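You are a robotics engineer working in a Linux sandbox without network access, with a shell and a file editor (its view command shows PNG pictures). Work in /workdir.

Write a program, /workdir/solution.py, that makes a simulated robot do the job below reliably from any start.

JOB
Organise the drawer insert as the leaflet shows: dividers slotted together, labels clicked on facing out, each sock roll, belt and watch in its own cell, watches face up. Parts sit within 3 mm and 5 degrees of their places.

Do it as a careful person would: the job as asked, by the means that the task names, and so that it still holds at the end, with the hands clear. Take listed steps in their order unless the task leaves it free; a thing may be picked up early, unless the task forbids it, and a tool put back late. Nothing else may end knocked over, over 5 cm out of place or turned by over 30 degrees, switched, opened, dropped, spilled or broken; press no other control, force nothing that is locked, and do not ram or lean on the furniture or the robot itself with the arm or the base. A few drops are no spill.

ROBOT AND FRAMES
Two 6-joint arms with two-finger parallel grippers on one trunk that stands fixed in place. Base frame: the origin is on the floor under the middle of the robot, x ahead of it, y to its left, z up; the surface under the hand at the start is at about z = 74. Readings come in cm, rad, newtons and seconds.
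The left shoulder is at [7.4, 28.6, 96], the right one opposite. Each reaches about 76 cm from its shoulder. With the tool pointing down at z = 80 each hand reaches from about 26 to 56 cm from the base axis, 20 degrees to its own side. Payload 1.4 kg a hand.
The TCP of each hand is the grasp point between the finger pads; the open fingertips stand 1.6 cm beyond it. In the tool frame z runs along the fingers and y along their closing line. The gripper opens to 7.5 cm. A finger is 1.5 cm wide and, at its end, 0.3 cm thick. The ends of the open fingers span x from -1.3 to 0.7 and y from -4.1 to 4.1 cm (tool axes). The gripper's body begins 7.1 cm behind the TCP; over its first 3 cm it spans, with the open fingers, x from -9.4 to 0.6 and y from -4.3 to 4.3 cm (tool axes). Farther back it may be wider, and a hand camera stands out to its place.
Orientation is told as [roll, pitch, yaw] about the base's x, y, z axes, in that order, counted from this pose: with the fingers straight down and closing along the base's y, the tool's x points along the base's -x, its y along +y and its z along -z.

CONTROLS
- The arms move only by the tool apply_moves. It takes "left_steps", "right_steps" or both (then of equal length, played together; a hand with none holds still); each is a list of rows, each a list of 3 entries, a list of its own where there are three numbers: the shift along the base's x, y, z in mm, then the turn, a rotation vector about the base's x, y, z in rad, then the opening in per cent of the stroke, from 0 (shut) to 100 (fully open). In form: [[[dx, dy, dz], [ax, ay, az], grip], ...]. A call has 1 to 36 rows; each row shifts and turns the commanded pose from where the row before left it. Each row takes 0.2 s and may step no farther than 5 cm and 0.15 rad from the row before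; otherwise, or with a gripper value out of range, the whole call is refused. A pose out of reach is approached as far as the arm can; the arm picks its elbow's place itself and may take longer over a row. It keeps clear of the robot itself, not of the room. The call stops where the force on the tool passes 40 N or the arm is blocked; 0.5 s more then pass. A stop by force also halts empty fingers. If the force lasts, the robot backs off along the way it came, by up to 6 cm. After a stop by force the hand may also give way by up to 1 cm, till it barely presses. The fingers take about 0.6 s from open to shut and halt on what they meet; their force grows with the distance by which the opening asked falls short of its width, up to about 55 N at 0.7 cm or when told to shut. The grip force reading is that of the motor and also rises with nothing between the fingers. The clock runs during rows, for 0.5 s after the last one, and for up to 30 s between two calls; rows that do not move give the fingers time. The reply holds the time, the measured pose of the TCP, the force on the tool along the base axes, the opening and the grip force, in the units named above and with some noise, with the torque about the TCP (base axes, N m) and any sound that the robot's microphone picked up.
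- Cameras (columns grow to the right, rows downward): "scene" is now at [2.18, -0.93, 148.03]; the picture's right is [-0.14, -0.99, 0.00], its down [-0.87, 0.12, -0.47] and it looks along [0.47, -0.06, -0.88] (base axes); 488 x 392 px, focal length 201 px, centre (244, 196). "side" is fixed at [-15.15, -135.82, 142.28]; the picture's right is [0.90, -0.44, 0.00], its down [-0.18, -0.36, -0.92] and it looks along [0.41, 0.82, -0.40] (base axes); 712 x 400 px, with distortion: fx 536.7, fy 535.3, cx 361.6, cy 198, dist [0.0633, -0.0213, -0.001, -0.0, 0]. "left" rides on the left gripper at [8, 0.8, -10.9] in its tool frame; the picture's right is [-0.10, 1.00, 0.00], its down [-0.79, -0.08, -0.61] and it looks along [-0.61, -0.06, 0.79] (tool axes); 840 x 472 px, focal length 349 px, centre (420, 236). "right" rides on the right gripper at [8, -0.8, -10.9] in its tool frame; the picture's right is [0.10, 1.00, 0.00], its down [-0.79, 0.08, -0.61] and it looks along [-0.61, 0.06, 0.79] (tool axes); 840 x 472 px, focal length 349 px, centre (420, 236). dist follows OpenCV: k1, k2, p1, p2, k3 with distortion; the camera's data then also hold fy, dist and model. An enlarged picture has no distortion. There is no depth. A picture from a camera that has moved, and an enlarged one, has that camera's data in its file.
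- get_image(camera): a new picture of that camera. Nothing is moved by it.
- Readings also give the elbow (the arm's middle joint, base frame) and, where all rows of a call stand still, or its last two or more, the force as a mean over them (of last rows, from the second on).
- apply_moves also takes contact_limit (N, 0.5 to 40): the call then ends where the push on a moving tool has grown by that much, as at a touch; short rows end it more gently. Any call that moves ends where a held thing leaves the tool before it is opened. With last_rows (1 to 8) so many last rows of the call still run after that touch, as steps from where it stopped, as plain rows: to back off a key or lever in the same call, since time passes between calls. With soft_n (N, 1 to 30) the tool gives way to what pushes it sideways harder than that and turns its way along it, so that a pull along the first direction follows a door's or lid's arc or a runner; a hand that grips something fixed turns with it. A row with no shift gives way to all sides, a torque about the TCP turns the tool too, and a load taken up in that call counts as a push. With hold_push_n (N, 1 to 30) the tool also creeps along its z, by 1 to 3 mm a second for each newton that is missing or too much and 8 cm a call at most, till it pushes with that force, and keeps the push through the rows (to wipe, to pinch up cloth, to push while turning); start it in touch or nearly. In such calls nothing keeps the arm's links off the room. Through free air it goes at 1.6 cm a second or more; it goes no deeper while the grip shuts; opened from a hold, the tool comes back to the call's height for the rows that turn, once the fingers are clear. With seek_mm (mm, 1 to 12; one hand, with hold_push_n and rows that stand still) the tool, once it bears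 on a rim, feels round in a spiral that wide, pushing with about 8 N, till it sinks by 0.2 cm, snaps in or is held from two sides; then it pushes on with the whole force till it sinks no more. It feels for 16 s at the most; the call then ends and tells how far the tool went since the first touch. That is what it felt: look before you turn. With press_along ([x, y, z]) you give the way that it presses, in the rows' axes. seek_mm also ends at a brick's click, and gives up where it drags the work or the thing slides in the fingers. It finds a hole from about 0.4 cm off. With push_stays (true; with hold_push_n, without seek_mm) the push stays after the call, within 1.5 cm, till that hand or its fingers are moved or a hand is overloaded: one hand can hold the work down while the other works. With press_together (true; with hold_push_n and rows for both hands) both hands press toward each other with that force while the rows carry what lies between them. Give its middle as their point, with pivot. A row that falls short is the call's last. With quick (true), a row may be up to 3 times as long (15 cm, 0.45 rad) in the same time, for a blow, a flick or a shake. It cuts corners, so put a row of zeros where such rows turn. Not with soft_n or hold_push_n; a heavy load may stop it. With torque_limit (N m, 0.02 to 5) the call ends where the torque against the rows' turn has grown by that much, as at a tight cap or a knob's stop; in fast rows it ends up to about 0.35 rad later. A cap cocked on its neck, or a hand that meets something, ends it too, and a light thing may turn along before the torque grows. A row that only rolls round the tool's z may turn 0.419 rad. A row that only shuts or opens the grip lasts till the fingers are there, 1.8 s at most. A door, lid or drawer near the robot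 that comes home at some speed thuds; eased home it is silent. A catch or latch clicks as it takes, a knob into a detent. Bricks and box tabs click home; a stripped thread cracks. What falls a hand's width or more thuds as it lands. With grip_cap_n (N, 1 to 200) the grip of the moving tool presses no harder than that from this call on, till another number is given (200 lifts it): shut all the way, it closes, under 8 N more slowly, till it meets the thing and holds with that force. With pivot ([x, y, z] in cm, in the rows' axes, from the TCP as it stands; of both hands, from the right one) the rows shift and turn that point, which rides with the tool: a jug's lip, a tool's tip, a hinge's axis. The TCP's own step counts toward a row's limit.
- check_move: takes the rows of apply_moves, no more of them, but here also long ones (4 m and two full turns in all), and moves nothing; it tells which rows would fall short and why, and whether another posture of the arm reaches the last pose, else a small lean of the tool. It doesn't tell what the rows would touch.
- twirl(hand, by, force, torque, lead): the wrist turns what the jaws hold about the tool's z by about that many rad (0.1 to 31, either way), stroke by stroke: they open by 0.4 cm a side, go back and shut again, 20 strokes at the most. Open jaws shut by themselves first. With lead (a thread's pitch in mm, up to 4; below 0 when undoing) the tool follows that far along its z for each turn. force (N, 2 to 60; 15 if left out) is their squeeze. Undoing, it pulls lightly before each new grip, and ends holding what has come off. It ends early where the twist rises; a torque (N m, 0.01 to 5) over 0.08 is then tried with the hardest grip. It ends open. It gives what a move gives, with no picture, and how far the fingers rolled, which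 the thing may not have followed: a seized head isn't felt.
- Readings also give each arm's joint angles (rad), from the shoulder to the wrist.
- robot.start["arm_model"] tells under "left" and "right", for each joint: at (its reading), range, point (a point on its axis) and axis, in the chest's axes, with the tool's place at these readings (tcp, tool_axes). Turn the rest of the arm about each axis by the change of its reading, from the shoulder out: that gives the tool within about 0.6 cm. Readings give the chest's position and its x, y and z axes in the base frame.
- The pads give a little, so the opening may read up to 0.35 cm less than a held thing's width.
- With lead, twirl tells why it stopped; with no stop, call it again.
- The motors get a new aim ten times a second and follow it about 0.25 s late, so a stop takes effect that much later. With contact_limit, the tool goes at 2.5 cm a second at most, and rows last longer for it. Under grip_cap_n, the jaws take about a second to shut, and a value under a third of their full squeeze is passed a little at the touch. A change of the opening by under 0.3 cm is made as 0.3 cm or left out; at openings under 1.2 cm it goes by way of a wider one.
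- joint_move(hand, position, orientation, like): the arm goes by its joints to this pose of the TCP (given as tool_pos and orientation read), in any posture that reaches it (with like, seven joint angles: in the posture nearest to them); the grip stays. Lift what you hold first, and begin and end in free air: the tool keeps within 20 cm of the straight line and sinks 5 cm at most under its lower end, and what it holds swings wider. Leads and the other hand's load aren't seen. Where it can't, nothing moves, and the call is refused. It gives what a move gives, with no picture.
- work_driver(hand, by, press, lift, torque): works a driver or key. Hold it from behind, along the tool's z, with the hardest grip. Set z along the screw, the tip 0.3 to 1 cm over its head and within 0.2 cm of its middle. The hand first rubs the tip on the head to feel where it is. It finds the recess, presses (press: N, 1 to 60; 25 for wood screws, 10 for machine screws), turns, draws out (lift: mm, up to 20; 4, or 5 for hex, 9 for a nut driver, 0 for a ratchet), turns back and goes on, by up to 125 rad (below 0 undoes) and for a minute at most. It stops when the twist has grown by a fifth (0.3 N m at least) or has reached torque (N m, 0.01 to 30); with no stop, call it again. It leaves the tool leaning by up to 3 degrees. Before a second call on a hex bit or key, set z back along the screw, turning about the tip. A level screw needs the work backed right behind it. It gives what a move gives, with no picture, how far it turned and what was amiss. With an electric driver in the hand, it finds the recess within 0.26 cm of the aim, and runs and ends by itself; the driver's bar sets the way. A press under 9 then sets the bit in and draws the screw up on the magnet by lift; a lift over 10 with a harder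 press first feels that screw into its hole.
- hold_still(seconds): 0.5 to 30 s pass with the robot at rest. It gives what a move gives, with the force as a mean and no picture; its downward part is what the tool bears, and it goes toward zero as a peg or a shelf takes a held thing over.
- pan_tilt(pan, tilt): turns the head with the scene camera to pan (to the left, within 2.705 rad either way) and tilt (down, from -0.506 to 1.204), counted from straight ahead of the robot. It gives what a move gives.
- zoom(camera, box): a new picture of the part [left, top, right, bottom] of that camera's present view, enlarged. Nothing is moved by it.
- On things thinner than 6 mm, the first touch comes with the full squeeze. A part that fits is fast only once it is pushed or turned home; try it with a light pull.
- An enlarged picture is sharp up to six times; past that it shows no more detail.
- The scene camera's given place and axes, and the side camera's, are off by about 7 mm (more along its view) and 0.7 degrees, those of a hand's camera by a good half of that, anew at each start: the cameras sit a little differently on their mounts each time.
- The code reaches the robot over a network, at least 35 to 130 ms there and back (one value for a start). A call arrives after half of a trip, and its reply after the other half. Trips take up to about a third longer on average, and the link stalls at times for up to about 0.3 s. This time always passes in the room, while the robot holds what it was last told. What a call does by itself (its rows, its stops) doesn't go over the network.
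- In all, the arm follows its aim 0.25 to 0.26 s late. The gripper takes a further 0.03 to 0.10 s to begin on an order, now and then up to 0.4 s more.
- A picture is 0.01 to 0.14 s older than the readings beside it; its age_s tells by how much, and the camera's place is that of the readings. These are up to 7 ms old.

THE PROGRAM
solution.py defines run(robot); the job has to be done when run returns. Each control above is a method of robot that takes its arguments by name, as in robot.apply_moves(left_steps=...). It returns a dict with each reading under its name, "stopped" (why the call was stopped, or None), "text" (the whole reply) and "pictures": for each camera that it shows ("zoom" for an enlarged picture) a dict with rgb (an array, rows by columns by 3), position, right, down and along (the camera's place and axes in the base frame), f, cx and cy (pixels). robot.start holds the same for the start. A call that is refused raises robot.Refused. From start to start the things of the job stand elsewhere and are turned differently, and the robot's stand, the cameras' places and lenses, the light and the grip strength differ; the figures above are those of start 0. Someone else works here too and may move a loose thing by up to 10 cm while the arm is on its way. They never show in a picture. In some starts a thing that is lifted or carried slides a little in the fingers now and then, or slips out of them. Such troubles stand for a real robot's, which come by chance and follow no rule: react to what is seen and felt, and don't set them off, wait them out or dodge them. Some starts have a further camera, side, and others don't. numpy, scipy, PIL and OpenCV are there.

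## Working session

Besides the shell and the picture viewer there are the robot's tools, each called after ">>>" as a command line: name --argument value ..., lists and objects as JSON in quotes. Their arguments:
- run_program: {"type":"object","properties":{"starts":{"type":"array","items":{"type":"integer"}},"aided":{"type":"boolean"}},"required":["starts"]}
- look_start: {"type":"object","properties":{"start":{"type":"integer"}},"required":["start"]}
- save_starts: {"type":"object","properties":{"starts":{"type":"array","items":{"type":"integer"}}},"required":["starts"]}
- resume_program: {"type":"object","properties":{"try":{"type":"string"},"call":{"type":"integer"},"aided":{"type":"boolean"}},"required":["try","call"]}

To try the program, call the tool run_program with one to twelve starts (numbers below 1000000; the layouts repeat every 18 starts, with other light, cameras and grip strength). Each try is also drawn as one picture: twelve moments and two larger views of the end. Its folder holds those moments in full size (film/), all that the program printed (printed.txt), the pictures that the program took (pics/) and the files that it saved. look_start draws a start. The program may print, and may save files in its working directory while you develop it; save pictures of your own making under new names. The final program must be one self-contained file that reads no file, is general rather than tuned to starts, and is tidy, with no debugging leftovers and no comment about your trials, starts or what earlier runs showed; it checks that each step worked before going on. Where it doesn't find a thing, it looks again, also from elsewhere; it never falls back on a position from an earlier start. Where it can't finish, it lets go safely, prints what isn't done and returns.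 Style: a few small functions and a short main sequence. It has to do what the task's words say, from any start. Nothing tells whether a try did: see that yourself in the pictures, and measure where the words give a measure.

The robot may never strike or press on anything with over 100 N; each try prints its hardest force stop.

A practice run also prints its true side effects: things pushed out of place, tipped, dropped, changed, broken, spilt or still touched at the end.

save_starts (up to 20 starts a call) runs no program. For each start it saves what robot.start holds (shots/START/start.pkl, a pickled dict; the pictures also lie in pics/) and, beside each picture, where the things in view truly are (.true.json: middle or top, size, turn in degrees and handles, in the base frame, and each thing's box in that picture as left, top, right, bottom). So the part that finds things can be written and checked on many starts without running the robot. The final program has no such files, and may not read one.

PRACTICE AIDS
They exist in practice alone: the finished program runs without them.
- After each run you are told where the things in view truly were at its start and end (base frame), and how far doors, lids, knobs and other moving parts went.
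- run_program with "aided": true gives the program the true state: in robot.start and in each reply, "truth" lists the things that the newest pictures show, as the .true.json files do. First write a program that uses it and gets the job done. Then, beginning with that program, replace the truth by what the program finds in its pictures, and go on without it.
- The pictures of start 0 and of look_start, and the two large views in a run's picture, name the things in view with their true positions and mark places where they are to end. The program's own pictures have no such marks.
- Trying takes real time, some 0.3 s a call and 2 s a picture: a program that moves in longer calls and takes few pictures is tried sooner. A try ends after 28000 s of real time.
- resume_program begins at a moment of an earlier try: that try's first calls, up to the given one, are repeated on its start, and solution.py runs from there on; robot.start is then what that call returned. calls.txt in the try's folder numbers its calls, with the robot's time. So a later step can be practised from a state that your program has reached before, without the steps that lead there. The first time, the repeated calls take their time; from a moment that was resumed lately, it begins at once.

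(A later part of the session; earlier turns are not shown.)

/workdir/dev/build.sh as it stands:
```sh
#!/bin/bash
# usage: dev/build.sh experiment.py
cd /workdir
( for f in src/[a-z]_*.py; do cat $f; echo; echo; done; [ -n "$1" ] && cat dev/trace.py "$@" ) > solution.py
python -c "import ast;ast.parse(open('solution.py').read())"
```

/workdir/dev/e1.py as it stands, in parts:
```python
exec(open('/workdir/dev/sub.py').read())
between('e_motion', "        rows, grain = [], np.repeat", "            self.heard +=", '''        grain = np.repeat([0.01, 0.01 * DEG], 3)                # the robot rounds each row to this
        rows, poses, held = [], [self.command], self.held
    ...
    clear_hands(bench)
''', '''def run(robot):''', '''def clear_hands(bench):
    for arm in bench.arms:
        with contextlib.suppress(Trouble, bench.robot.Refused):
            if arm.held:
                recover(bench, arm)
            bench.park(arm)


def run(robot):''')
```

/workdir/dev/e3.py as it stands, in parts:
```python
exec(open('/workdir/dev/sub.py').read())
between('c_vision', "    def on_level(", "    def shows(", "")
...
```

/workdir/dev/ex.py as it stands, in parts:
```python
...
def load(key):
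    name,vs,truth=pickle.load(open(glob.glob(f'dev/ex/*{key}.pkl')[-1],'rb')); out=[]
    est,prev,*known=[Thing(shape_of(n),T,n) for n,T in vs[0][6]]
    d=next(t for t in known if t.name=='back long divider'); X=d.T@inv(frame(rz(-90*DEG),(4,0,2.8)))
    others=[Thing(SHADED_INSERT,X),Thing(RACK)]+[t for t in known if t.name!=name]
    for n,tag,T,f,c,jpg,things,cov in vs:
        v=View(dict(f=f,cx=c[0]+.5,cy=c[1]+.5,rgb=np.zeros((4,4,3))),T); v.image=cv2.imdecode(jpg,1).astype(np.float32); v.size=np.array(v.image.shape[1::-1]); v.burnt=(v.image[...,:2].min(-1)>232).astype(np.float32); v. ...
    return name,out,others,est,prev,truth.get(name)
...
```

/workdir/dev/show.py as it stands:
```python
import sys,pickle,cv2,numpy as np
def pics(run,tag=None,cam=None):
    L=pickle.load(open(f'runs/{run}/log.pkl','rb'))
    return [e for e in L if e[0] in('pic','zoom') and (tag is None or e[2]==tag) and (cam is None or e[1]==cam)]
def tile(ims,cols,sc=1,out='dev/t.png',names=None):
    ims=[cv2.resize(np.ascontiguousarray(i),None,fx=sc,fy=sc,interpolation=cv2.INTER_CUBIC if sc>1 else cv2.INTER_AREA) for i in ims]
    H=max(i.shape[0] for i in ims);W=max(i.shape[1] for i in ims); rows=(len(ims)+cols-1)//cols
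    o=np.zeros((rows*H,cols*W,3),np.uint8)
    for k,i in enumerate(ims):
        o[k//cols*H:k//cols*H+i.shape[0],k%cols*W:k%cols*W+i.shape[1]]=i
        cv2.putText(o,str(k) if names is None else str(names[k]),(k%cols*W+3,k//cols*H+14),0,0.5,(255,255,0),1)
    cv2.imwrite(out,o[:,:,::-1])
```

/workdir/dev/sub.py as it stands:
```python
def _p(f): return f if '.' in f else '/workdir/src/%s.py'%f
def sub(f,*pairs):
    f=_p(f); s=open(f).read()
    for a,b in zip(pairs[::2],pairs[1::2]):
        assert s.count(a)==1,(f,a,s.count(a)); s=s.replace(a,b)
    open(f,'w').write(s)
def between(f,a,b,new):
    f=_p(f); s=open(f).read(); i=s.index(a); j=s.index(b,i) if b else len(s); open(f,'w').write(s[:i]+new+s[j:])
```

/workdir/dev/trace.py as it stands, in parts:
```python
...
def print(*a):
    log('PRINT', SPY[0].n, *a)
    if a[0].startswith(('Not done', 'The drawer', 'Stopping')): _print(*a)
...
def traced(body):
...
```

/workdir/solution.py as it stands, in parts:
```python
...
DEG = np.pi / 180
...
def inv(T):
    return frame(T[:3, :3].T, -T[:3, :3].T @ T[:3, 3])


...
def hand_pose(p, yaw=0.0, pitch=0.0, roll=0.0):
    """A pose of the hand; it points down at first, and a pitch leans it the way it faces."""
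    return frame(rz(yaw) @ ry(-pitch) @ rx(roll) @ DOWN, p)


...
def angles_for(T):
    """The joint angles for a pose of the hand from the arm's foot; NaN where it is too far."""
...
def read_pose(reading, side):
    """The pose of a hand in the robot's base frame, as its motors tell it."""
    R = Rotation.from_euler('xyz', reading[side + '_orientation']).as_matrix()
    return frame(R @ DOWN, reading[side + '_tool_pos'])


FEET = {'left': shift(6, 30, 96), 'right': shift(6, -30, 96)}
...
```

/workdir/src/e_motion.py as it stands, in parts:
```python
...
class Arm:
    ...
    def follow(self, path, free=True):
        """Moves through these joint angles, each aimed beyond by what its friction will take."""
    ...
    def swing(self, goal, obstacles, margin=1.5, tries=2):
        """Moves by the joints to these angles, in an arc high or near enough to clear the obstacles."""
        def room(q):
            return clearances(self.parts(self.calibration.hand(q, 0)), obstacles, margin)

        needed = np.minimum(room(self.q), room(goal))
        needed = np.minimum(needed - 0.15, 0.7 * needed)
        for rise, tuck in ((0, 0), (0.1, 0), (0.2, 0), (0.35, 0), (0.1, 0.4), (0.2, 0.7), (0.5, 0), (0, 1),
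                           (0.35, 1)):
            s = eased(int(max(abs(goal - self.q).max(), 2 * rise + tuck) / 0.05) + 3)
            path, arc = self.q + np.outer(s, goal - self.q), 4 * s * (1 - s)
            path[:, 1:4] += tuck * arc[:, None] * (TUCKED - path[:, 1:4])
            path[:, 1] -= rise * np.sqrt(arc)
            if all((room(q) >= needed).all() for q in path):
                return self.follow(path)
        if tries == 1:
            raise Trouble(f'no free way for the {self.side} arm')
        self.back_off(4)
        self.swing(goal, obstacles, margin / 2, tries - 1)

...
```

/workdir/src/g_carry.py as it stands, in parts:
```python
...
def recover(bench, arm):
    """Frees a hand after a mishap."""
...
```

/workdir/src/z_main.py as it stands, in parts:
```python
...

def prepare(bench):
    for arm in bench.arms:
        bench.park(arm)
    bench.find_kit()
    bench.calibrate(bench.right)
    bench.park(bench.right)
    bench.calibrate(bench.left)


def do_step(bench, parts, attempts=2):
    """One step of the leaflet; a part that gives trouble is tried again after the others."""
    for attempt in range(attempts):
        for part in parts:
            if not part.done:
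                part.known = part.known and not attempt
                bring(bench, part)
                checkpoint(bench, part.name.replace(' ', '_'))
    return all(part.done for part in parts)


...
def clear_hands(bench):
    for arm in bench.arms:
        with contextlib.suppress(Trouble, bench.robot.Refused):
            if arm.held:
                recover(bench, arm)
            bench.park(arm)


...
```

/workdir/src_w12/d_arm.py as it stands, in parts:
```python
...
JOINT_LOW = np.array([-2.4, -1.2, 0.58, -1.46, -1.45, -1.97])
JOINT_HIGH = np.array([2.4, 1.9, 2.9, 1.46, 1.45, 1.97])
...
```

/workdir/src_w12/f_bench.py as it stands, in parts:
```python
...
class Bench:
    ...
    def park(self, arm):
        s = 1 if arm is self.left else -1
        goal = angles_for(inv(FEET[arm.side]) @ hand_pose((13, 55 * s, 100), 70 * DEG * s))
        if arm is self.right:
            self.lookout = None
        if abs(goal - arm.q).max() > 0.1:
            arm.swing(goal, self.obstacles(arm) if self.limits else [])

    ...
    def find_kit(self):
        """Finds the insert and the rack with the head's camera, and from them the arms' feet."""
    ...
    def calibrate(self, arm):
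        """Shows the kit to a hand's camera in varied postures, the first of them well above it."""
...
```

```bash
cd /workdir && cat runs/039_start135/calls.txt | cut -c1-600; ls runs/039_start133 runs/039_start133/pics | head -20; ls runs/039_start133/pics | wc -l; grep -n "" runs/039_start133/calls.txt | sed -n 225,275p | cut -c1-110
```

```text
1 7.8 s apply_moves
2 9.2 s apply_moves
3 10.2 s apply_moves
4 11.2 s apply_moves
runs/039_start133:
calls.txt
film
film.png
pics
printed.txt
solution.py

runs/039_start133/pics:
000_left.json
000_left.png
000_right.json
000_right.png
000_scene.json
000_scene.png
000_side.json
000_side.png
006_scene.json
006_scene.png
007_zoom.json
958
225:225 405.3 s apply_moves
226:226 406.9 s apply_moves
227:227 408.6 s apply_moves
228:228 410.0 s apply_moves
229:229 411.6 s apply_moves
230:230 413.2 s apply_moves
231:231 414.4 s apply_moves
232:232 417.2 s apply_moves
233:233 417.3 s get_image
234:234 417.6 s zoom
235:235 417.7 s zoom
236:236 419.0 s zoom
237:237 426.9 s apply_moves
238:238 428.5 s apply_moves
239:239 435.2 s apply_moves
240:240 435.3 s zoom
241:241 435.4 s zoom
242:242 436.7 s apply_moves
243:243 443.3 s apply_moves
244:244 443.4 s get_image
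245:245 451.4 s apply_moves
246:246 457.2 s apply_moves
247:247 457.3 s get_image
248:248 465.4 s apply_moves
249:249 473.2 s apply_moves
250:250 474.4 s apply_moves
251:251 474.5 s get_image
252:252 479.3 s apply_moves
253:253 479.4 s get_image
254:254 483.9 s apply_moves
255:255 484.0 s get_image
256:256 492.0 s apply_moves
257:257 499.8 s apply_moves
258:258 501.0 s apply_moves
259:259 501.1 s get_image
260:260 509.1 s apply_moves
261:261 511.6 s apply_moves
262:262 511.7 s get_image
263:263 517.0 s apply_moves
264:264 517.3 s get_image
265:265 523.7 s apply_moves
266:266 523.8 s get_image
267:267 528.4 s apply_moves
268:268 528.5 s get_image
269:269 531.9 s apply_moves
270:270 532.0 s get_image
271:271 538.4 s apply_moves
272:272 538.5 s get_image
273:273 542.0 s apply_moves
274:274 542.1 s get_image
275:275 548.0 s apply_moves
```

>>> save_starts --starts '[133,135]'

```text
shots/133: start.pkl, pics/000_scene.true.json, pics/000_right.true.json, pics/000_left.true.json, pics/000_side.true.json
shots/135: start.pkl, pics/000_scene.true.json, pics/000_right.true.json, pics/000_left.true.json, pics/000_side.true.json
```

```bash
cd /workdir && python - <<'EOF'
import cv2,numpy as np,glob
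P='runs/039_start133/pics/'
fs=[glob.glob(P+'%03d_*.png'%n)[0] for n in (240,244,247,251,253,255)]
print(fs)
ims=[cv2.resize(cv2.imread(f),(700,393)) for f in fs]
cv2.imwrite('dev/t.png',np.vstack([np.hstack(ims[i:i+2]) for i in (0,2,4)]))
EOF
python - <<'EOF'
import pickle,numpy as np,sys
sys.path.insert(0,'/workdir')
from solution import *
np.set_printoptions(precision=3,suppress=True)
s=pickle.load(open('/workdir/shots/135/start.pkl','rb'))
for side in 'left','right':
    print(s[side+'_tool_pos'],s[side+'_orientation'],s[side+'_joint angles'],angles_for(inv(FEET[side])@read_pose(s,side)))
    k=1 if side=='left' else -1
    print(' goal',angles_for(inv(FEET[side]) @ hand_pose((13, 55 * k, 100), 70 * DEG * k)))
print([j['range'] for j in s['arm_model']['right']['joints']] if 'joints' in s['arm_model']['right'] else s['arm_model']['right'])
import glob
for f in sorted(glob.glob('/workdir/shots/*/start.pkl')):
    s=pickle.load(open(f,'rb')); print(f.split('/')[-2],*[np.array(s[k+'_joint angles'])[1:4] for k in ('left','right')], end=' | ')
EOF
```

```text
[30.97, 13.2, 97.74] [0.005, -0.017, -0.004] [0.525, 0.241, 0.0, 1.562, 1.326, 1.583, 0.522] [-0.526  0.242  1.561  1.327  0.013  0.522]
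 goal [ 1.287  0.121  1.617  1.403 -0.    -0.065]
[29.21, -15.09, 103.02] [0.0, 0.023, 0.007] [0.49, 0.197, 0.0, 1.412, 1.552, 1.562, 0.482] [ 0.49   0.197  1.412  1.553  0.011 -0.483]
 goal [-1.287  0.121  1.617  1.403 -0.     0.065]
{'at': [0.49026, 0.19687, 0.0, 1.41249, 1.5523, 1.5612, 0.48241], 'range': [[-2.58309, 3.01942], [-1.53589, 2.05949], [0.0, 0.0], [0.03491, 3.05433], [-1.53589, 1.53589], [0.03491, 3.10669], [-2.05949, 2.05949]], 'point': [[6.0, -30.0, -4.09], [7.76, -29.06, 0.0], [7.76, -29.06, 0.0], [12.32, -26.63, 25.89], [34.12, -14.99, 30.94], [37.48, -13.2, 23.47], [33.91, -15.07, 20.02]], 'axis': [[0.0, 0.0, 1.0], [-0.4708, 0.8822, 0.0], [0.0, 0.0, 0.0], [-0.4708, 0.8822, 0.0], [-0.4708, 0.8822, 0.0], [-0.8821, -0.4707, 0.0201], [-0.0222, -0.001, -0.9998]], 'slides': [False, False, False, False, False, False, False], 'tcp': [29.22, -15.11, 7.02], 'tool_axes': [[-0.9997, -0.0076, 0.0222], [-0.0076, 1.0, -0.0009], [-0.0222, -0.001, -0.9998]]}
0 [0.346 0.    1.422] [0.072 0.    1.758] | 1 [0.112 0.    1.733] [0.14  0.    1.477] | 10 [0.353 0.    1.417] [0.075 0.    1.765] | 11 [0.094 0.    1.74 ] [0.086 0.    1.754] | 12 [0.11 0.   1.73] [0.086 0.    1.531] | 13 [0.079 0.    1.765] [0.103 0.    1.735] | 133 [0.106 0.    1.738] [0.068 0.    1.775] | 135 [0.241 0.    1.562] [0.197 0.    1.412] | 14 [0.206 0.    1.604] [0.093 0.    1.749] | 15 [0.096 0.    1.745] [0.093 0.    1.745] | 16 [0.208 0.    1.487] [0.347 0.    1.426] | 17 [0.288 0.    1.501] [0.047 0.    1.698] | 2 [0.101 0.    1.606] [0.18  0.    1.639] | 3 [0.251 0.    1.546] [0.166 0.    1.656] | 36 [0.113 0.    1.728] [-0.031  0.     1.866] | 37 [0.108 0.    1.738] [0.07 0.   1.77] | 38 [0.099 0.    1.737] [0.091 0.    1.529] | 39 [0.244 0.    1.555] [0.279 0.    1.517] | 4 [0.307 0.    1.477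] [0.101 0.    1.515] | 40 [0.241 0.    1.44 ] [0.086 0.    1.745] | 41 [0.098 0.    1.593] [0.094 0.    1.751] | 42 [0.304 0.    1.478] [0.18  0.    1.639] | 43 [0.108 0.    1.738] [0.093 0.    1.74 ] | 44 [0.284 0.    1.504] [0.23  0.    1.576] | 45 [0.234 0.    1.466] [0.101 0.    1.532] | 46 [0.258 0.    1.454] [0.201 0.    1.613] | 47 [0.197 0.    1.62 ] [0.086 0.    1.756] | 48 [0.106 0.    1.735] [0.079 0.    1.538] | 49 [0.185 0.    1.518] [0.106 0.    1.653] | 5 [0.182 0.    1.456] [0.096 0.    1.751] | 50 [0.337 0.    1.435] [0.08  0.    1.635] | 51 [0.093 0.    1.749] [0.099 0.    1.604] | 52 [0.185 0.    1.517] [0.096 0.    1.738] | 53 [0.339 0.    1.431] [0.016 0.    1.655] | 54 [0.358 0.    1.407] [0.138 0.    1.475] | 55 [0.108 0.    1.738] [0.155 0.    1.669] | 56 [0.328 0.    1.45 ] [0.218 0.    1.592] | 57 [0.283 0.    1.508] [0.108 0.    1.52 ] | 58 [0.176 0.    1.466] [0.077 0.    1.613] | 59 [0.267 0.    1.511] [0.295 0.    1.494] | 6 [0.295 0.    1.491] [0.185 0.    1.632] | 60 [0.223 0.    1.581] [0.133 0.    1.695] | 61 [0.11  0.    1.735] [0.052 0.    1.597] | 62 [0.236 0.    1.567] [0.223 0.    1.585] | 63 [0.209 0.    1.602] [0.229 0.    1.583] | 64 [0.319 0.    1.461] [0.171 0.    1.648] | 65 [0.291 0.    1.499] [0.086 0.    1.754] | 66 [0.105 0.    1.735] [0.07  0.    1.766] | 67 [0.283 0.    1.51 ] [0.241 0.    1.562] | 68 [0.291 0.    1.496] [0.087 0.    1.754] | 69 [0.197 0.    1.412] [0.094 0.    1.74 ] | 7 [0.257 0.    1.405] [0.051 0.    1.609] | 70 [0.225 0.    1.583] [0.255 0.    1.548] | 71 [0.281 0.    1.51 ] [0.044 0.    1.794] | 72 [0.34  0.    1.431] [0.052 0.    1.778] | 73 [0.11  0.    1.737] [0.051 0.    1.696] | 74 [0.295 0.    1.494] [0.08  0.    1.637] | 75 [0.272 0.    1.518] [0.087 0.    1.576] | 8 [0.241 0.    1.562] [0.127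 0.    1.497] | 9 [0.087 0.    1.754] [0.25  0.    1.557] | Traceback (most recent call last):
  File "<stdin>", line 3, in <module>
IndexError: list index out of range
```

View /workdir/dev/t.png

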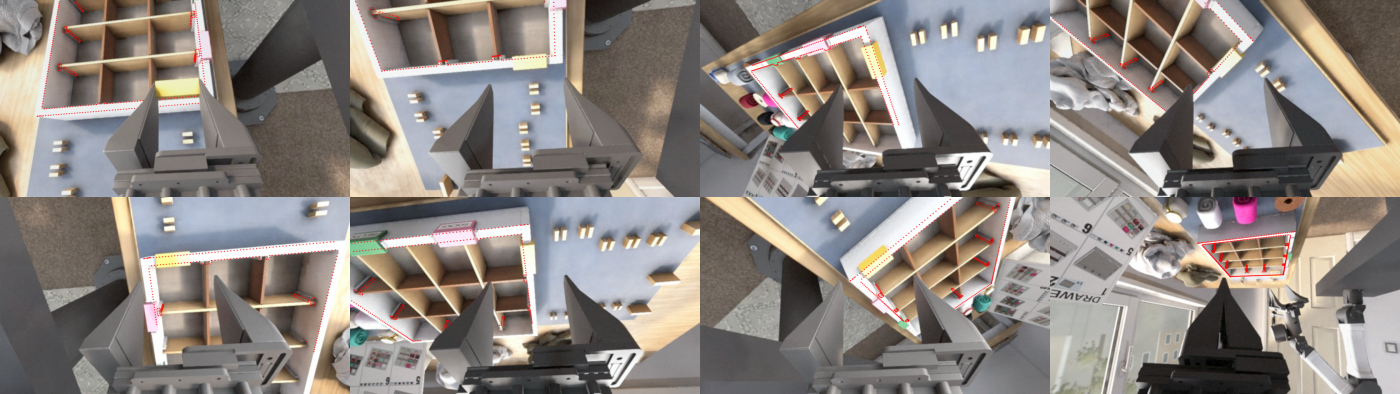

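```bash
cd /workdir && ls runs/039_start133/pics/*.png | sed 's/.*\///' | sort -n | awk -F_ '$1>228 && $1<300' | tr '\n' ' '; python - <<'EOF'
import cv2,numpy as np,glob
P='runs/039_start133/pics/'
fs=sorted([f for f in glob.glob(P+'*.png') if 240<=int(f.split('/')[-1].split('_')[0])<=262])[:8]
print(fs)
ims=[cv2.resize(cv2.imread(f),(700,393)) for f in fs[:6]]
cv2.imwrite('dev/t.png',np.vstack([np.hstack(ims[i:i+2]) for i in (0,2,4)]))
EOF
```

```text
235_left.png 236_zoom.png 237_zoom.png 241_left.png 242_zoom.png 243_zoom.png 250_zoom.png 251_left.png 252_zoom.png 253_zoom.png 270_left.png 271_zoom.png 272_zoom.png 273_zoom.png 278_zoom.png 279_zoom.png 282_left.png 286_left.png 290_left.png 293_left.png 295_left.png 299_left.png ['runs/039_start133/pics/241_left.png', 'runs/039_start133/pics/242_zoom.png', 'runs/039_start133/pics/243_zoom.png', 'runs/039_start133/pics/250_zoom.png', 'runs/039_start133/pics/251_left.png', 'runs/039_start133/pics/252_zoom.png', 'runs/039_start133/pics/253_zoom.png']
```

View /workdir/dev/t.png

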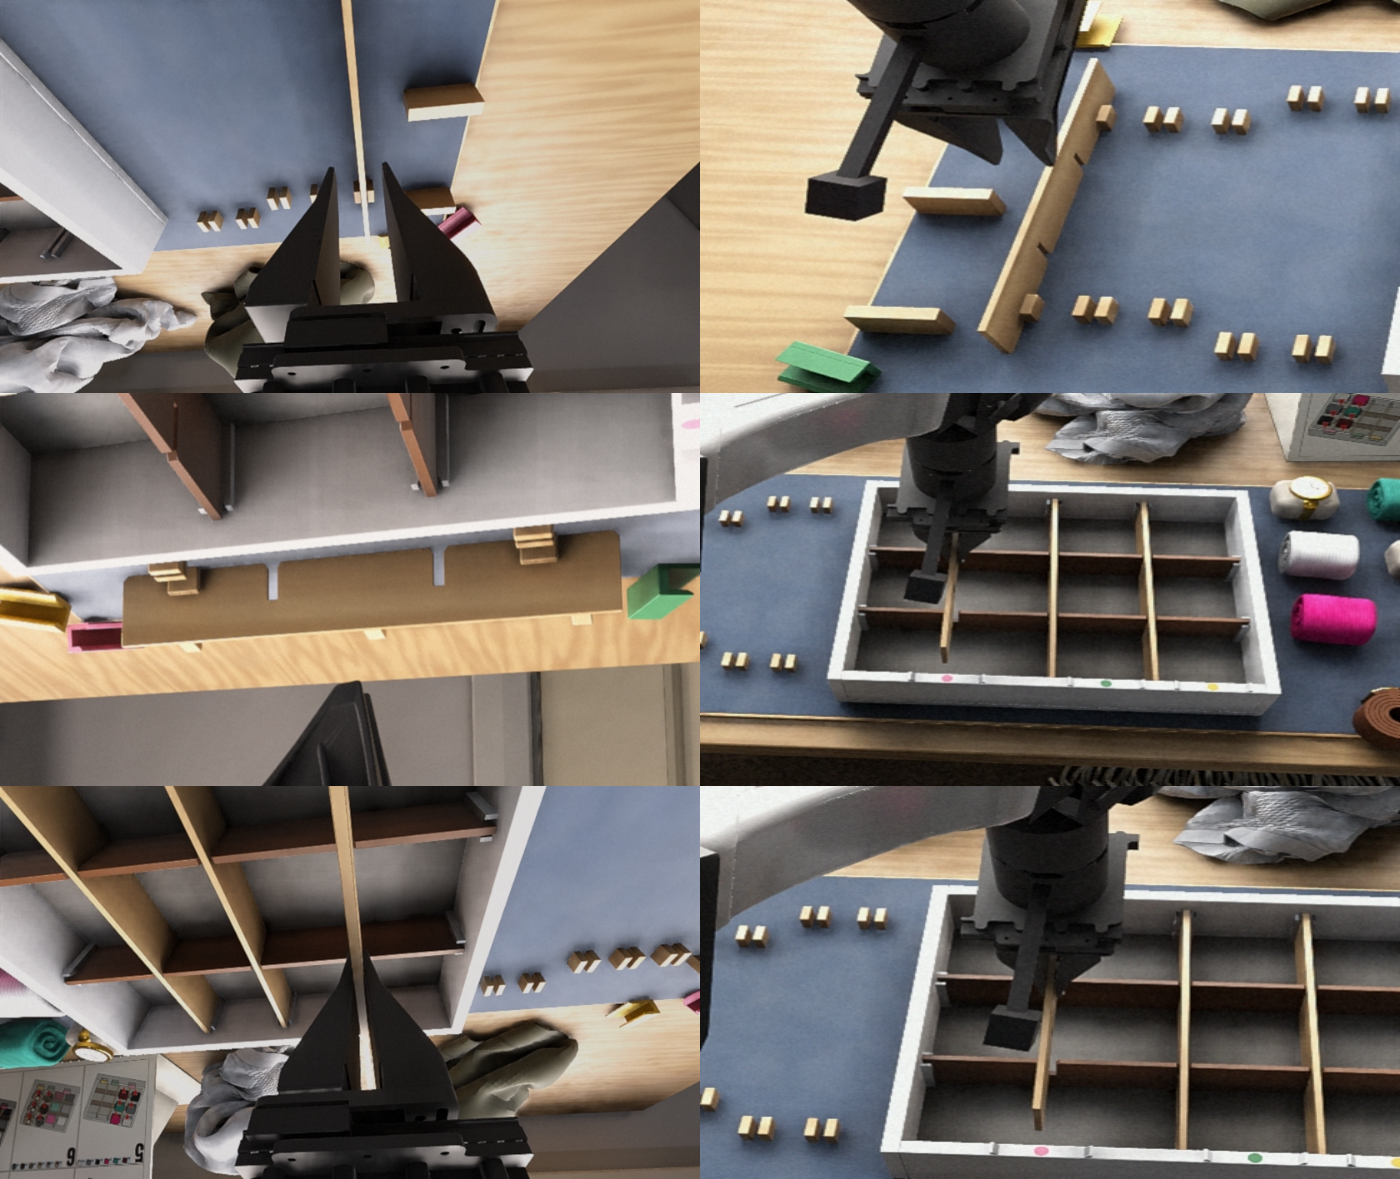

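```bash
cd /workdir && python - <<'EOF'
import cv2,numpy as np,glob
P='runs/039_start133/pics/'
fs=sorted([f for f in glob.glob(P+'*.png') if 278<=int(f.split('/')[-1].split('_')[0])<=330])
print([f.split('/')[-1] for f in fs])
fs=fs[:1]+fs[2:10]
ims=[cv2.resize(cv2.imread(f),(500,281),interpolation=cv2.INTER_AREA) for f in fs[:9]]
cv2.imwrite('dev/t.png',np.vstack([np.hstack(ims[i:i+3]) for i in (0,3,6)]))
EOF
```

```text
['278_zoom.png', '279_zoom.png', '282_left.png', '286_left.png', '290_left.png', '293_left.png', '295_left.png', '299_left.png', '303_left.png', '305_left.png', '307_left.png', '309_left.png', '311_left.png', '314_left.png', '316_left.png', '318_left.png', '320_left.png', '322_left.png', '324_left.png', '327_left.png', '329_left.png']
```

View /workdir/dev/t.png

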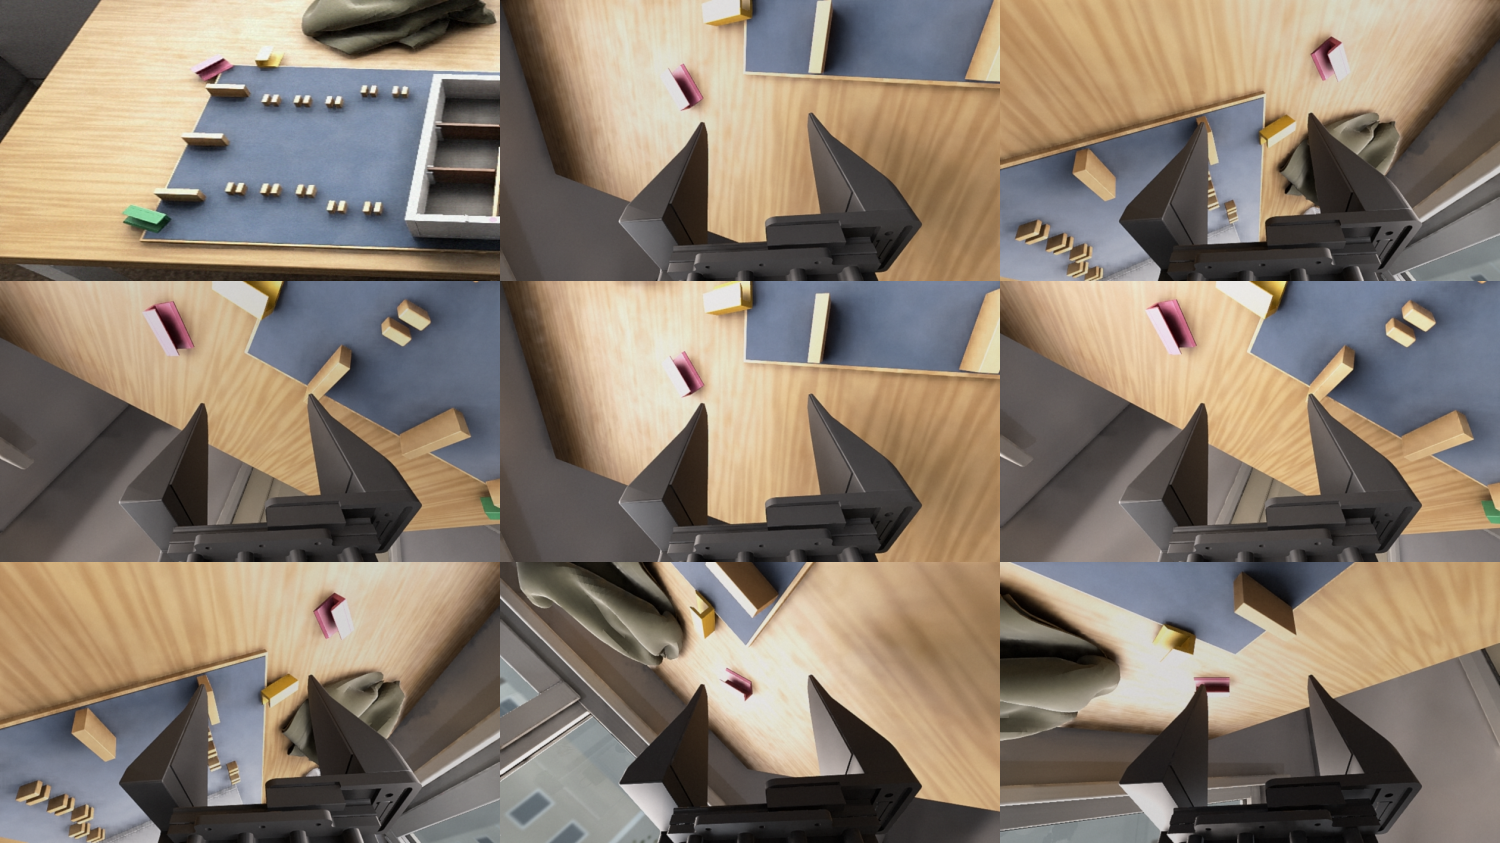

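```bash
cd /workdir && cat > dev/e4.py <<'EOF'
exec(open('/workdir/dev/sub.py').read())
sub('e_motion', '''                return self.follow(path)
''', '''                return self.follow(path.clip(JOINT_LOW - 0.04, JOINT_HIGH + 0.04))
''')
between('z_main', "def prepare(bench):", "def do_step", '''def prepare(bench, tries=3):
    """Finds the kit and calibrates both arms."""
    try:
        clear_hands(bench)
        bench.find_kit()
        bench.calibrate(bench.right)
        bench.park(bench.right)
        bench.calibrate(bench.left)
    except Trouble as trouble:
        if tries == 1:
            raise
        print(f'{trouble}; trying again')
        prepare(bench, tries - 1)


''')
between('z_main', "def clear_hands(bench):", "def run(robot)", "")
sub('z_main', "def prepare(bench, tries=3):", '''def clear_hands(bench):
    """Empties both hands and takes them aside, in a second go if the first is cut short."""
    for arm in bench.arms * 2:
        with contextlib.suppress(Trouble, bench.robot.Refused):
            if arm.held or arm.astray:
                recover(bench, arm)
            bench.park(arm)


def prepare(bench, tries=3):''')
EOF
python dev/e4.py; cat > dev/x17.py <<'EOF'
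_p2 = print
def print(*a):
    _p2(*a)
    if 'label: it was not found' in a[0]: raise TimeUp
_keep = keep
def keep(b, tag, view, things=None):
    if 'label' in tag and not hasattr(view, 'png'): view.png = view.jpg = cv2.imencode('.png', view.image.round().clip(0, 255).astype(np.uint8))[1]
    _keep(b, tag, view, things)
run = traced(run)
EOF
dev/build.sh dev/x17.py; cat dev/lib.py dev/mock.py | head -80; ls dev | tr '\n' ' '
```

```text
import sys,pickle,glob,json,time,os
os.chdir('/workdir'); sys.path.insert(0,'/workdir/dev')
for _f in sorted(glob.glob('/workdir/src/[a-y]_*.py')): exec(compile(open(_f).read(),_f,'exec'))
from show import pics,tile
from scipy.optimize import least_squares
np.set_printoptions(precision=2,suppress=True,linewidth=170)
def load_pic(path):
    p=json.load(open(path+'.json')); p['rgb']=cv2.imread(path+'.png')[:,:,::-1].copy(); return p
def overlay(view,movers,others=[],sc=1,col=(255,0,0),im=None,gamma=0.75):
    if im is None: im=cv2.resize((255*(view.image/255)**gamma).astype(np.uint8),None,fx=sc,fy=sc,interpolation=cv2.INTER_CUBIC)
    P=expected_edges(view,movers,others,3000)[0]
    for u in (view.pixel(P)+0.5)*sc-0.5: cv2.circle(im,tuple(int(x) for x in np.round(u*16)),11,col,-1,cv2.LINE_AA,4)
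    return im
def render(view,things,k=2):
    W,H=view.size//k; uv=np.stack(np.meshgrid(np.arange(W),np.arange(H)),-1).reshape(-1,2)*float(k)
    return (np.exp(cast(view,things,uv)[1])-12).clip(0,255).reshape(H,W,3).astype(np.uint8)
def views(run,want=lambda n,tag:True):
    out=[]
    for n,tag,T,f,c,jpg,things,*cov in pickle.load(open(glob.glob(f'runs/{run}*')[0]+'/views.pkl','rb')):
        if not want(n,tag): continue
        v=View(dict(f=f,cx=c[0]+.5,cy=c[1]+.5,rgb=np.zeros((4,4,3))),T); v.image=cv2.imdecode(jpg,1).astype(np.float32); v.size=np.array(v.image.shape[1::-1]); v.burnt=(v.image[...,:2].min(-1)>232).astype(np.float32); v.n,v.tag,v.things=n,tag,things; v.cover=[Thing(cshape(sol),U) for U,sol in cov[0]] if cov else []; out.append(v)
    return out
KIT=Shape(insert_solids()+rack_solids())
def rack(): return [Thing(KIT)]+[Thing(LONG if y<26 else SHORT,shift(2,y,2)) for y in RACK_Y]
def found(v,movers,others=[],sc=1):
    im=cv2.resize((255*(v.image/255)**0.8).astype(np.uint8),None,fx=sc,fy=sc,interpolation=cv2.INTER_CUBIC)
    P,N,C=expected_edges(v,movers,others,2000)
    if len(P)>1:
        e,cl=measure_edges(v,P,N,C,2); ok=cl*(abs(((e-v.pixel(P))*N).sum(1))<1.2)
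        for u,o in zip((v.pixel(P)+.5)*sc-.5,ok): cv2.circle(im,tuple(int(x) for x in np.round(u*16)),18,(int(255*(1-o)),int(200*o),0),-1,cv2.LINE_AA,4)
    return im

_CS={}
def cshape(sol):
    k=np.vstack(sol).tobytes()
    if k not in _CS: _CS[k]=Shape([(c,BLACK) for c in sol],50)
    return _CS[k]
def shape_of(n): return LABELS[n][0] if n in LABELS else ITEMS[n][0] if n in ITEMS else LONG if 'long' in n else SHORT
def things_of(v): return [Thing(shape_of(n),T,n) for n,T in v.things]
def log(*a): pass
def keep(*a): pass
exec(open('/workdir/dev/lib.py').read())
def log(*a): pass
def keep(*a): pass
LAY={0:(35.5,-4),1:(45.9,-4),2:(40.5,1),3:(40.5,6),4:(40.5,6),5:(45.5,11),6:(39.9,1.9),7:(45.5,-4),8:(35.5,6),9:(40.5,6),10:(40.5,1),11:(45.5,6),12:(50.4,-3.5),13:(45.5,11),14:(45.5,6),15:(50.5,6),16:(40.5,11),17:(45.5,-4)}
def mock(lay,seated=True):
    class R: start=pickle.load(open('shots/0/start.pkl','rb'))
    b=Bench(R,make_dividers(),make_labels(),make_items()); base=inv(shift(*LAY[lay],74.8)); b.limits=[Thing(PLATFORM,base),Thing(PLATFORM,base@shift(1.3)),LEAFLET]
    for a in b.arms: a.calibration.foot=base@FEET[a.side]; a.update(a.reply)
    if seated:
        for d in b.dividers: d.T=d.place
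    return b
def desc(T):
    R=T[:3,:3]; return 'yaw %.0f lean %.0f'%(np.arctan2(-R[0,1],R[1,1])/DEG,np.sign(-R[2,0])*np.arccos(min(1,-R[2,2]))/DEG)
def chain_plan(b,P):
    out=[]; t=time.time()
    for _ in range(6):
        arm,g,spot=plan_move(b,P)
        if not arm: out.append('FAIL'); break
        out.append('%s w%.1f c%.1f [%s e%.1f/%.1f] -> %s(%.0f,%.0f)[%s e%.1f/%.1f]'%(arm.side[0],g.width,g.cost,desc(P.T@g.T),reach_ease(arm,P.T@g.T,6),space_ease(P.T@g.T,g.width+P.slack(P.T),b.things(P)),spot.way.__name__[:4],*spot.put[:2,3],desc(spot.put@g.T),reach_ease(arm,spot.put@g.T,P.headroom),space_ease(spot.put@g.T,g.width+.4,b.things(P)))); P.T=spot.rest
        if norm(gap(P.T,P.place)[:3])<0.1: P.done=True; break
    return '%.0fs '%(time.time()-t)+' | '.join(out)
S_023_start22_right.pkl a1.py a2.py a3.py a4.py a5.py b1.py b10.py b2.py b3.py b4.py b5.py b6.py b6.sh b7.py b8.py b9.py base0.py bf.sh build.sh c1.py c2.py c3.py cal22.pkl cal8.py ck.py crops.pkl d1.py d2.py d3.py e1.py e1_0.old e1_0.pkl e1_1.old e1_1.pkl e2.py e3.py e4.py e4_0.pkl e4_1.pkl e5.py e6.py e7.py e8.py e9.py ends.py env.py ex ex.py exkeys.pkl f1.py f2.py final.py fit8c.pkl g.pkl g1.py g2.py g3.py g4.py g5.py g6.py g7.py i1.py i2.py i3.py i4.py i5.py i6.py it.sh it2.sh items3.pkl items3b.pkl k.pkl k1.py k10.py k11.py k12.py k13.py k14.py k15.py k16.py k17.py k18.py k2.py k3.py k4.py k5.py k6.py k7.py k8.py k9.py kin.py l1.py l2.py l3.py l4.py l5.py l6.py l7.py lab.py labT.pkl labfit.py labs.pkl lg.sh lib.py m0.png m1.png m1.py m10.py m11.py m12.py m2.png m2.py m3.py m4.py m5.py m6.py m7.py m8.py m9.py mock.py models0.py mont.py n1.py n2.py n3.py n4.py n5.py p1.py q1.py q2.py q3.py q4.py q5.py s1.py s2.py s3.py s4.py s5.py s6.py s7.py sceneT.pkl sceneT8.pkl sceneX.pkl scn.py show.py sight23.pkl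 slips.py sub.py t.png t1.png t1.py t2.png tile.py tr.sh trace.py truth.py unused.py v1.py v2.py v3.py v4.py v5.py v6.py v7.py vis.py vis2.py x1.py x10.py x11.py x12.py x13.py x14.py x15.py x16.py x17.py x2.py x3.py x4.py x5.py x6.py x7.py x8.py x9.py 
```

>>> run_program --starts '[133,134,135,137]'

```text
start 133: the program ran to its end; ended at 2370 s after 1031 calls; force stops 0; side effects: none; picture: runs/041_start133/film.png
truly, at the start (base frame, cm): drawer insert middle [45.5, -4.0, 78.0], turned -90.0 degrees; long divider middle [47.5, 16.5, 76.8], turned 0.0 degrees; long divider middle [47.5, 20.3, 76.8], turned 0.0 degrees; short divider middle [47.5, 24.1, 76.8], turned 0.0 degrees; short divider middle [47.5, 27.9, 76.8], turned 0.0 degrees; short divider middle [47.5, 31.7, 76.8], turned 0.0 degrees; sock roll middle [51.9, -26.0, 77.2], turned -96.0 degrees; sock roll middle [31.8, -39.0, 77.2], turned -148.0 degrees; sock roll middle [51.9, -43.6, 77.2], turned -84.0 degrees; sock roll middle [43.2, -26.0, 77.2], turned -96.0 degrees; sock roll middle [60.6, -34.8, 77.2], turned -90.0 degrees; sock roll middle [42.3, -45.5, 77.2], turned 7.0 degrees; coiled belt middle [62.1, -46.1, 76.3], turned -130.0 degrees; coiled belt middle [32.0, -29.2, 76.3], turned 178.0 degrees; coiled belt middle [43.2, -34.8, 76.3], turned 130.0 degrees; padded watch middle [60.6, -26.0, 77.0], turned -90.0 degrees
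truly, at the end (base frame, cm): drawer insert middle [45.5, -4.0, 78.0], turned -90.0 degrees; long divider middle [49.5, -4.0, 77.6], turned -90.0 degrees; long divider middle [41.5, -4.0, 77.6], turned -90.0 degrees; short divider middle [45.5, -11.5, 77.6], turned 0.0 degrees; short divider middle [45.5, -4.0, 77.6], turned 0.0 degrees; short divider middle [45.5, 3.5, 77.6], turned 0.0 degrees; sock roll middle [53.7, 7.3, 78.0], turned -91.0 degrees; sock roll middle [45.4, 7.3, 78.0], turned -90.0 degrees; sock roll middle [37.5, 7.1, 78.0], turned 90.0 degrees; sock roll middle [53.4, -0.1, 78.0], turned -90.0 degrees; sock roll middle [45.5, -0.2, 78.0], turned -88.0 degrees; sock roll middle [37.6, -0.2, 78.0], turned 90.0 degrees; coiled belt middle [53.4, -7.9, 77.1], turned -71.0 degrees; coiled belt middle [45.6, -7.5, 77.1], turned 154.0 degrees; coiled belt middle [37.5, -7.8, 77.1], turned -124.0 degrees; padded watch middle [53.8, -15.3, 77.8], turned -90.0 degrees
The drawer insert is organised.

start 134: the program ran to its end; ended at 3336 s after 1507 calls; force stops 0; side effects: none; picture: runs/041_start134/film.png
truly, at the start (base frame, cm): drawer insert middle [35.5, 6.0, 78.0], turned -90.0 degrees; long divider middle [37.5, 26.5, 76.8], turned 0.0 degrees; long divider middle [37.5, 30.3, 76.8], turned 0.0 degrees; short divider middle [37.5, 34.1, 76.8], turned 0.0 degrees; short divider middle [37.5, 37.9, 76.8], turned 0.0 degrees; short divider middle [37.5, 41.7, 76.8], turned 0.0 degrees; sock roll middle [41.9, -16.0, 77.2], turned -96.0 degrees; sock roll middle [24.6, -26.9, 77.2], turned 15.0 degrees; sock roll middle [41.9, -33.6, 77.2], turned -84.0 degrees; sock roll middle [33.2, -16.0, 77.2], turned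 -96.0 degrees; sock roll middle [51.5, -29.4, 77.2], turned 112.0 degrees; sock roll middle [28.9, -37.3, 77.2], turned -101.0 degrees; coiled belt middle [47.1, -43.5, 75.5], turned 95.0 degrees; coiled belt middle [24.5, -16.0, 76.3], turned 20.0 degrees; coiled belt middle [33.2, -24.8, 76.3], turned 130.0 degrees; padded watch middle [50.9, -13.7, 77.0], turned -173.0 degrees
truly, at the end (base frame, cm): drawer insert middle [35.5, 6.3, 78.0], turned -90.0 degrees; long divider middle [39.5, 6.3, 77.6], turned -90.0 degrees; long divider middle [31.5, 6.3, 77.6], turned -90.0 degrees; short divider middle [35.5, -1.2, 77.6], turned 0.0 degrees; short divider middle [35.5, 6.3, 77.6], turned 0.0 degrees; short divider middle [35.6, 13.8, 77.6], turned 0.0 degrees; sock roll middle [43.7, 17.6, 78.0], turned -92.0 degrees; sock roll middle [35.7, 17.7, 78.0], turned 88.0 degrees; sock roll middle [27.6, 17.5, 78.0], turned 89.0 degrees; sock roll middle [43.4, 9.9, 78.0], turned -91.0 degrees; sock roll middle [35.3, 9.9, 78.0], turned -92.0 degrees; sock roll middle [27.4, 10.1, 78.0], turned 90.0 degrees; coiled belt middle [43.5, 2.7, 77.1], turned 65.0 degrees; coiled belt middle [35.4, 2.5, 77.1], turned 155.0 degrees; coiled belt middle [27.4, 2.5, 77.1], turned -155.0 degrees; padded watch middle [43.5, -5.1, 77.8], turned -90.0 degrees
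The drawer insert is organised.

start 135: the program ran to its end; ended at 2564 s after 1076 calls; force stops 0; side effects: none; picture: runs/041_start135/film.png
truly, at the start (base frame, cm): drawer insert middle [40.5, 6.0, 78.0], turned -90.0 degrees; long divider middle [42.5, 26.5, 76.8], turned 0.0 degrees; long divider middle [42.5, 30.3, 76.8], turned 0.0 degrees; short divider middle [42.5, 34.1, 76.8], turned 0.0 degrees; short divider middle [42.5, 37.9, 76.8], turned 0.0 degrees; short divider middle [42.5, 41.7, 76.8], turned 0.0 degrees; sock roll middle [46.9, -16.0, 77.2], turned -96.0 degrees; sock roll middle [29.5, -24.8, 77.2], turned -90.0 degrees; sock roll middle [46.9, -33.6, 77.2], turned -84.0 degrees; sock roll middle [38.2, -16.0, 77.2], turned -96.0 degrees; sock roll middle [48.2, -41.6, 76.4], turned 169.0 degrees; sock roll middle [39.5, -39.4, 76.9], turned -109.0 degrees; coiled belt middle [58.8, -43.0, 75.5], turned 5.0 degrees; coiled belt middle [31.0, -16.0, 76.3], turned -85.0 degrees; coiled belt middle [38.2, -24.8, 76.3], turned 130.0 degrees; padded watch middle [56.3, -32.4, 77.0], turned 89.0 degrees
truly, at the end (base frame, cm): drawer insert middle [40.5, 6.0, 78.0], turned -90.0 degrees; long divider middle [44.5, 6.0, 77.6], turned -90.0 degrees; long divider middle [36.5, 6.0, 77.6], turned -90.0 degrees; short divider middle [40.5, -1.5, 77.6], turned 0.0 degrees; short divider middle [40.5, 6.1, 77.6], turned 0.0 degrees; short divider middle [40.5, 13.5, 77.6], turned 0.0 degrees; sock roll middle [48.5, 17.3, 78.0], turned -90.0 degrees; sock roll middle [40.5, 17.2, 78.0], turned -89.0 degrees; sock roll middle [32.4, 17.2, 78.0], turned 90.0 degrees; sock roll middle [48.4, 9.9, 78.0], turned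 -90.0 degrees; sock roll middle [40.5, 9.9, 78.0], turned -90.0 degrees; sock roll middle [32.6, 9.7, 78.0], turned 90.0 degrees; coiled belt middle [48.9, 2.3, 77.1], turned 56.0 degrees; coiled belt middle [40.6, 2.1, 77.1], turned 87.0 degrees; coiled belt middle [32.4, 2.1, 77.1], turned -95.0 degrees; padded watch middle [48.6, -5.2, 77.8], turned 88.0 degrees
The drawer insert is organised.

start 137: the program ran to its end; ended at 2675 s after 1208 calls; force stops 0; side effects: none; picture: runs/041_start137/film.png
truly, at the start (base frame, cm): drawer insert middle [45.5, 6.0, 78.0], turned -90.0 degrees; long divider middle [47.5, 26.5, 76.8], turned 0.0 degrees; long divider middle [47.5, 30.3, 76.8], turned 0.0 degrees; short divider middle [47.5, 34.1, 76.8], turned 0.0 degrees; short divider middle [47.5, 37.9, 76.8], turned 0.0 degrees; short divider middle [47.5, 41.7, 76.8], turned 0.0 degrees; sock roll middle [51.9, -16.0, 77.2], turned -96.0 degrees; sock roll middle [34.5, -24.8, 77.2], turned -90.0 degrees; sock roll middle [51.9, -33.6, 77.2], turned -84.0 degrees; sock roll middle [43.2, -16.0, 77.2], turned -96.0 degrees; sock roll middle [59.5, -31.2, 77.2], turned -106.0 degrees; sock roll middle [43.2, -33.6, 77.2], turned -84.0 degrees; coiled belt middle [61.9, -42.4, 75.5], turned 108.0 degrees; coiled belt middle [34.5, -16.0, 76.3], turned 20.0 degrees; coiled belt middle [43.2, -24.8, 76.3], turned 130.0 degrees; padded watch middle [59.8, -18.8, 77.0], turned 14.0 degrees
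truly, at the end (base frame, cm): drawer insert middle [45.5, 6.0, 78.0], turned -90.0 degrees; long divider middle [49.4, 6.0, 77.6], turned -90.0 degrees; long divider middle [41.5, 6.0, 77.6], turned -90.0 degrees; short divider middle [45.5, -1.5, 77.6], turned 0.0 degrees; short divider middle [45.5, 6.1, 77.6], turned 0.0 degrees; short divider middle [45.5, 13.5, 77.6], turned 0.0 degrees; sock roll middle [53.5, 17.3, 78.0], turned -90.0 degrees; sock roll middle [45.5, 17.2, 78.0], turned -91.0 degrees; sock roll middle [37.5, 17.2, 78.0], turned 90.0 degrees; sock roll middle [53.3, 9.7, 78.0], turned -90.0 degrees; sock roll middle [45.5, 9.9, 78.0], turned -90.0 degrees; sock roll middle [37.6, 9.9, 78.0], turned 90.0 degrees; coiled belt middle [53.3, 2.2, 77.1], turned 139.0 degrees; coiled belt middle [45.6, 2.3, 77.1], turned 50.0 degrees; coiled belt middle [37.5, 2.3, 77.1], turned 70.0 degrees; padded watch middle [53.5, -5.2, 77.8], turned 89.0 degrees
The drawer insert is organised.
```

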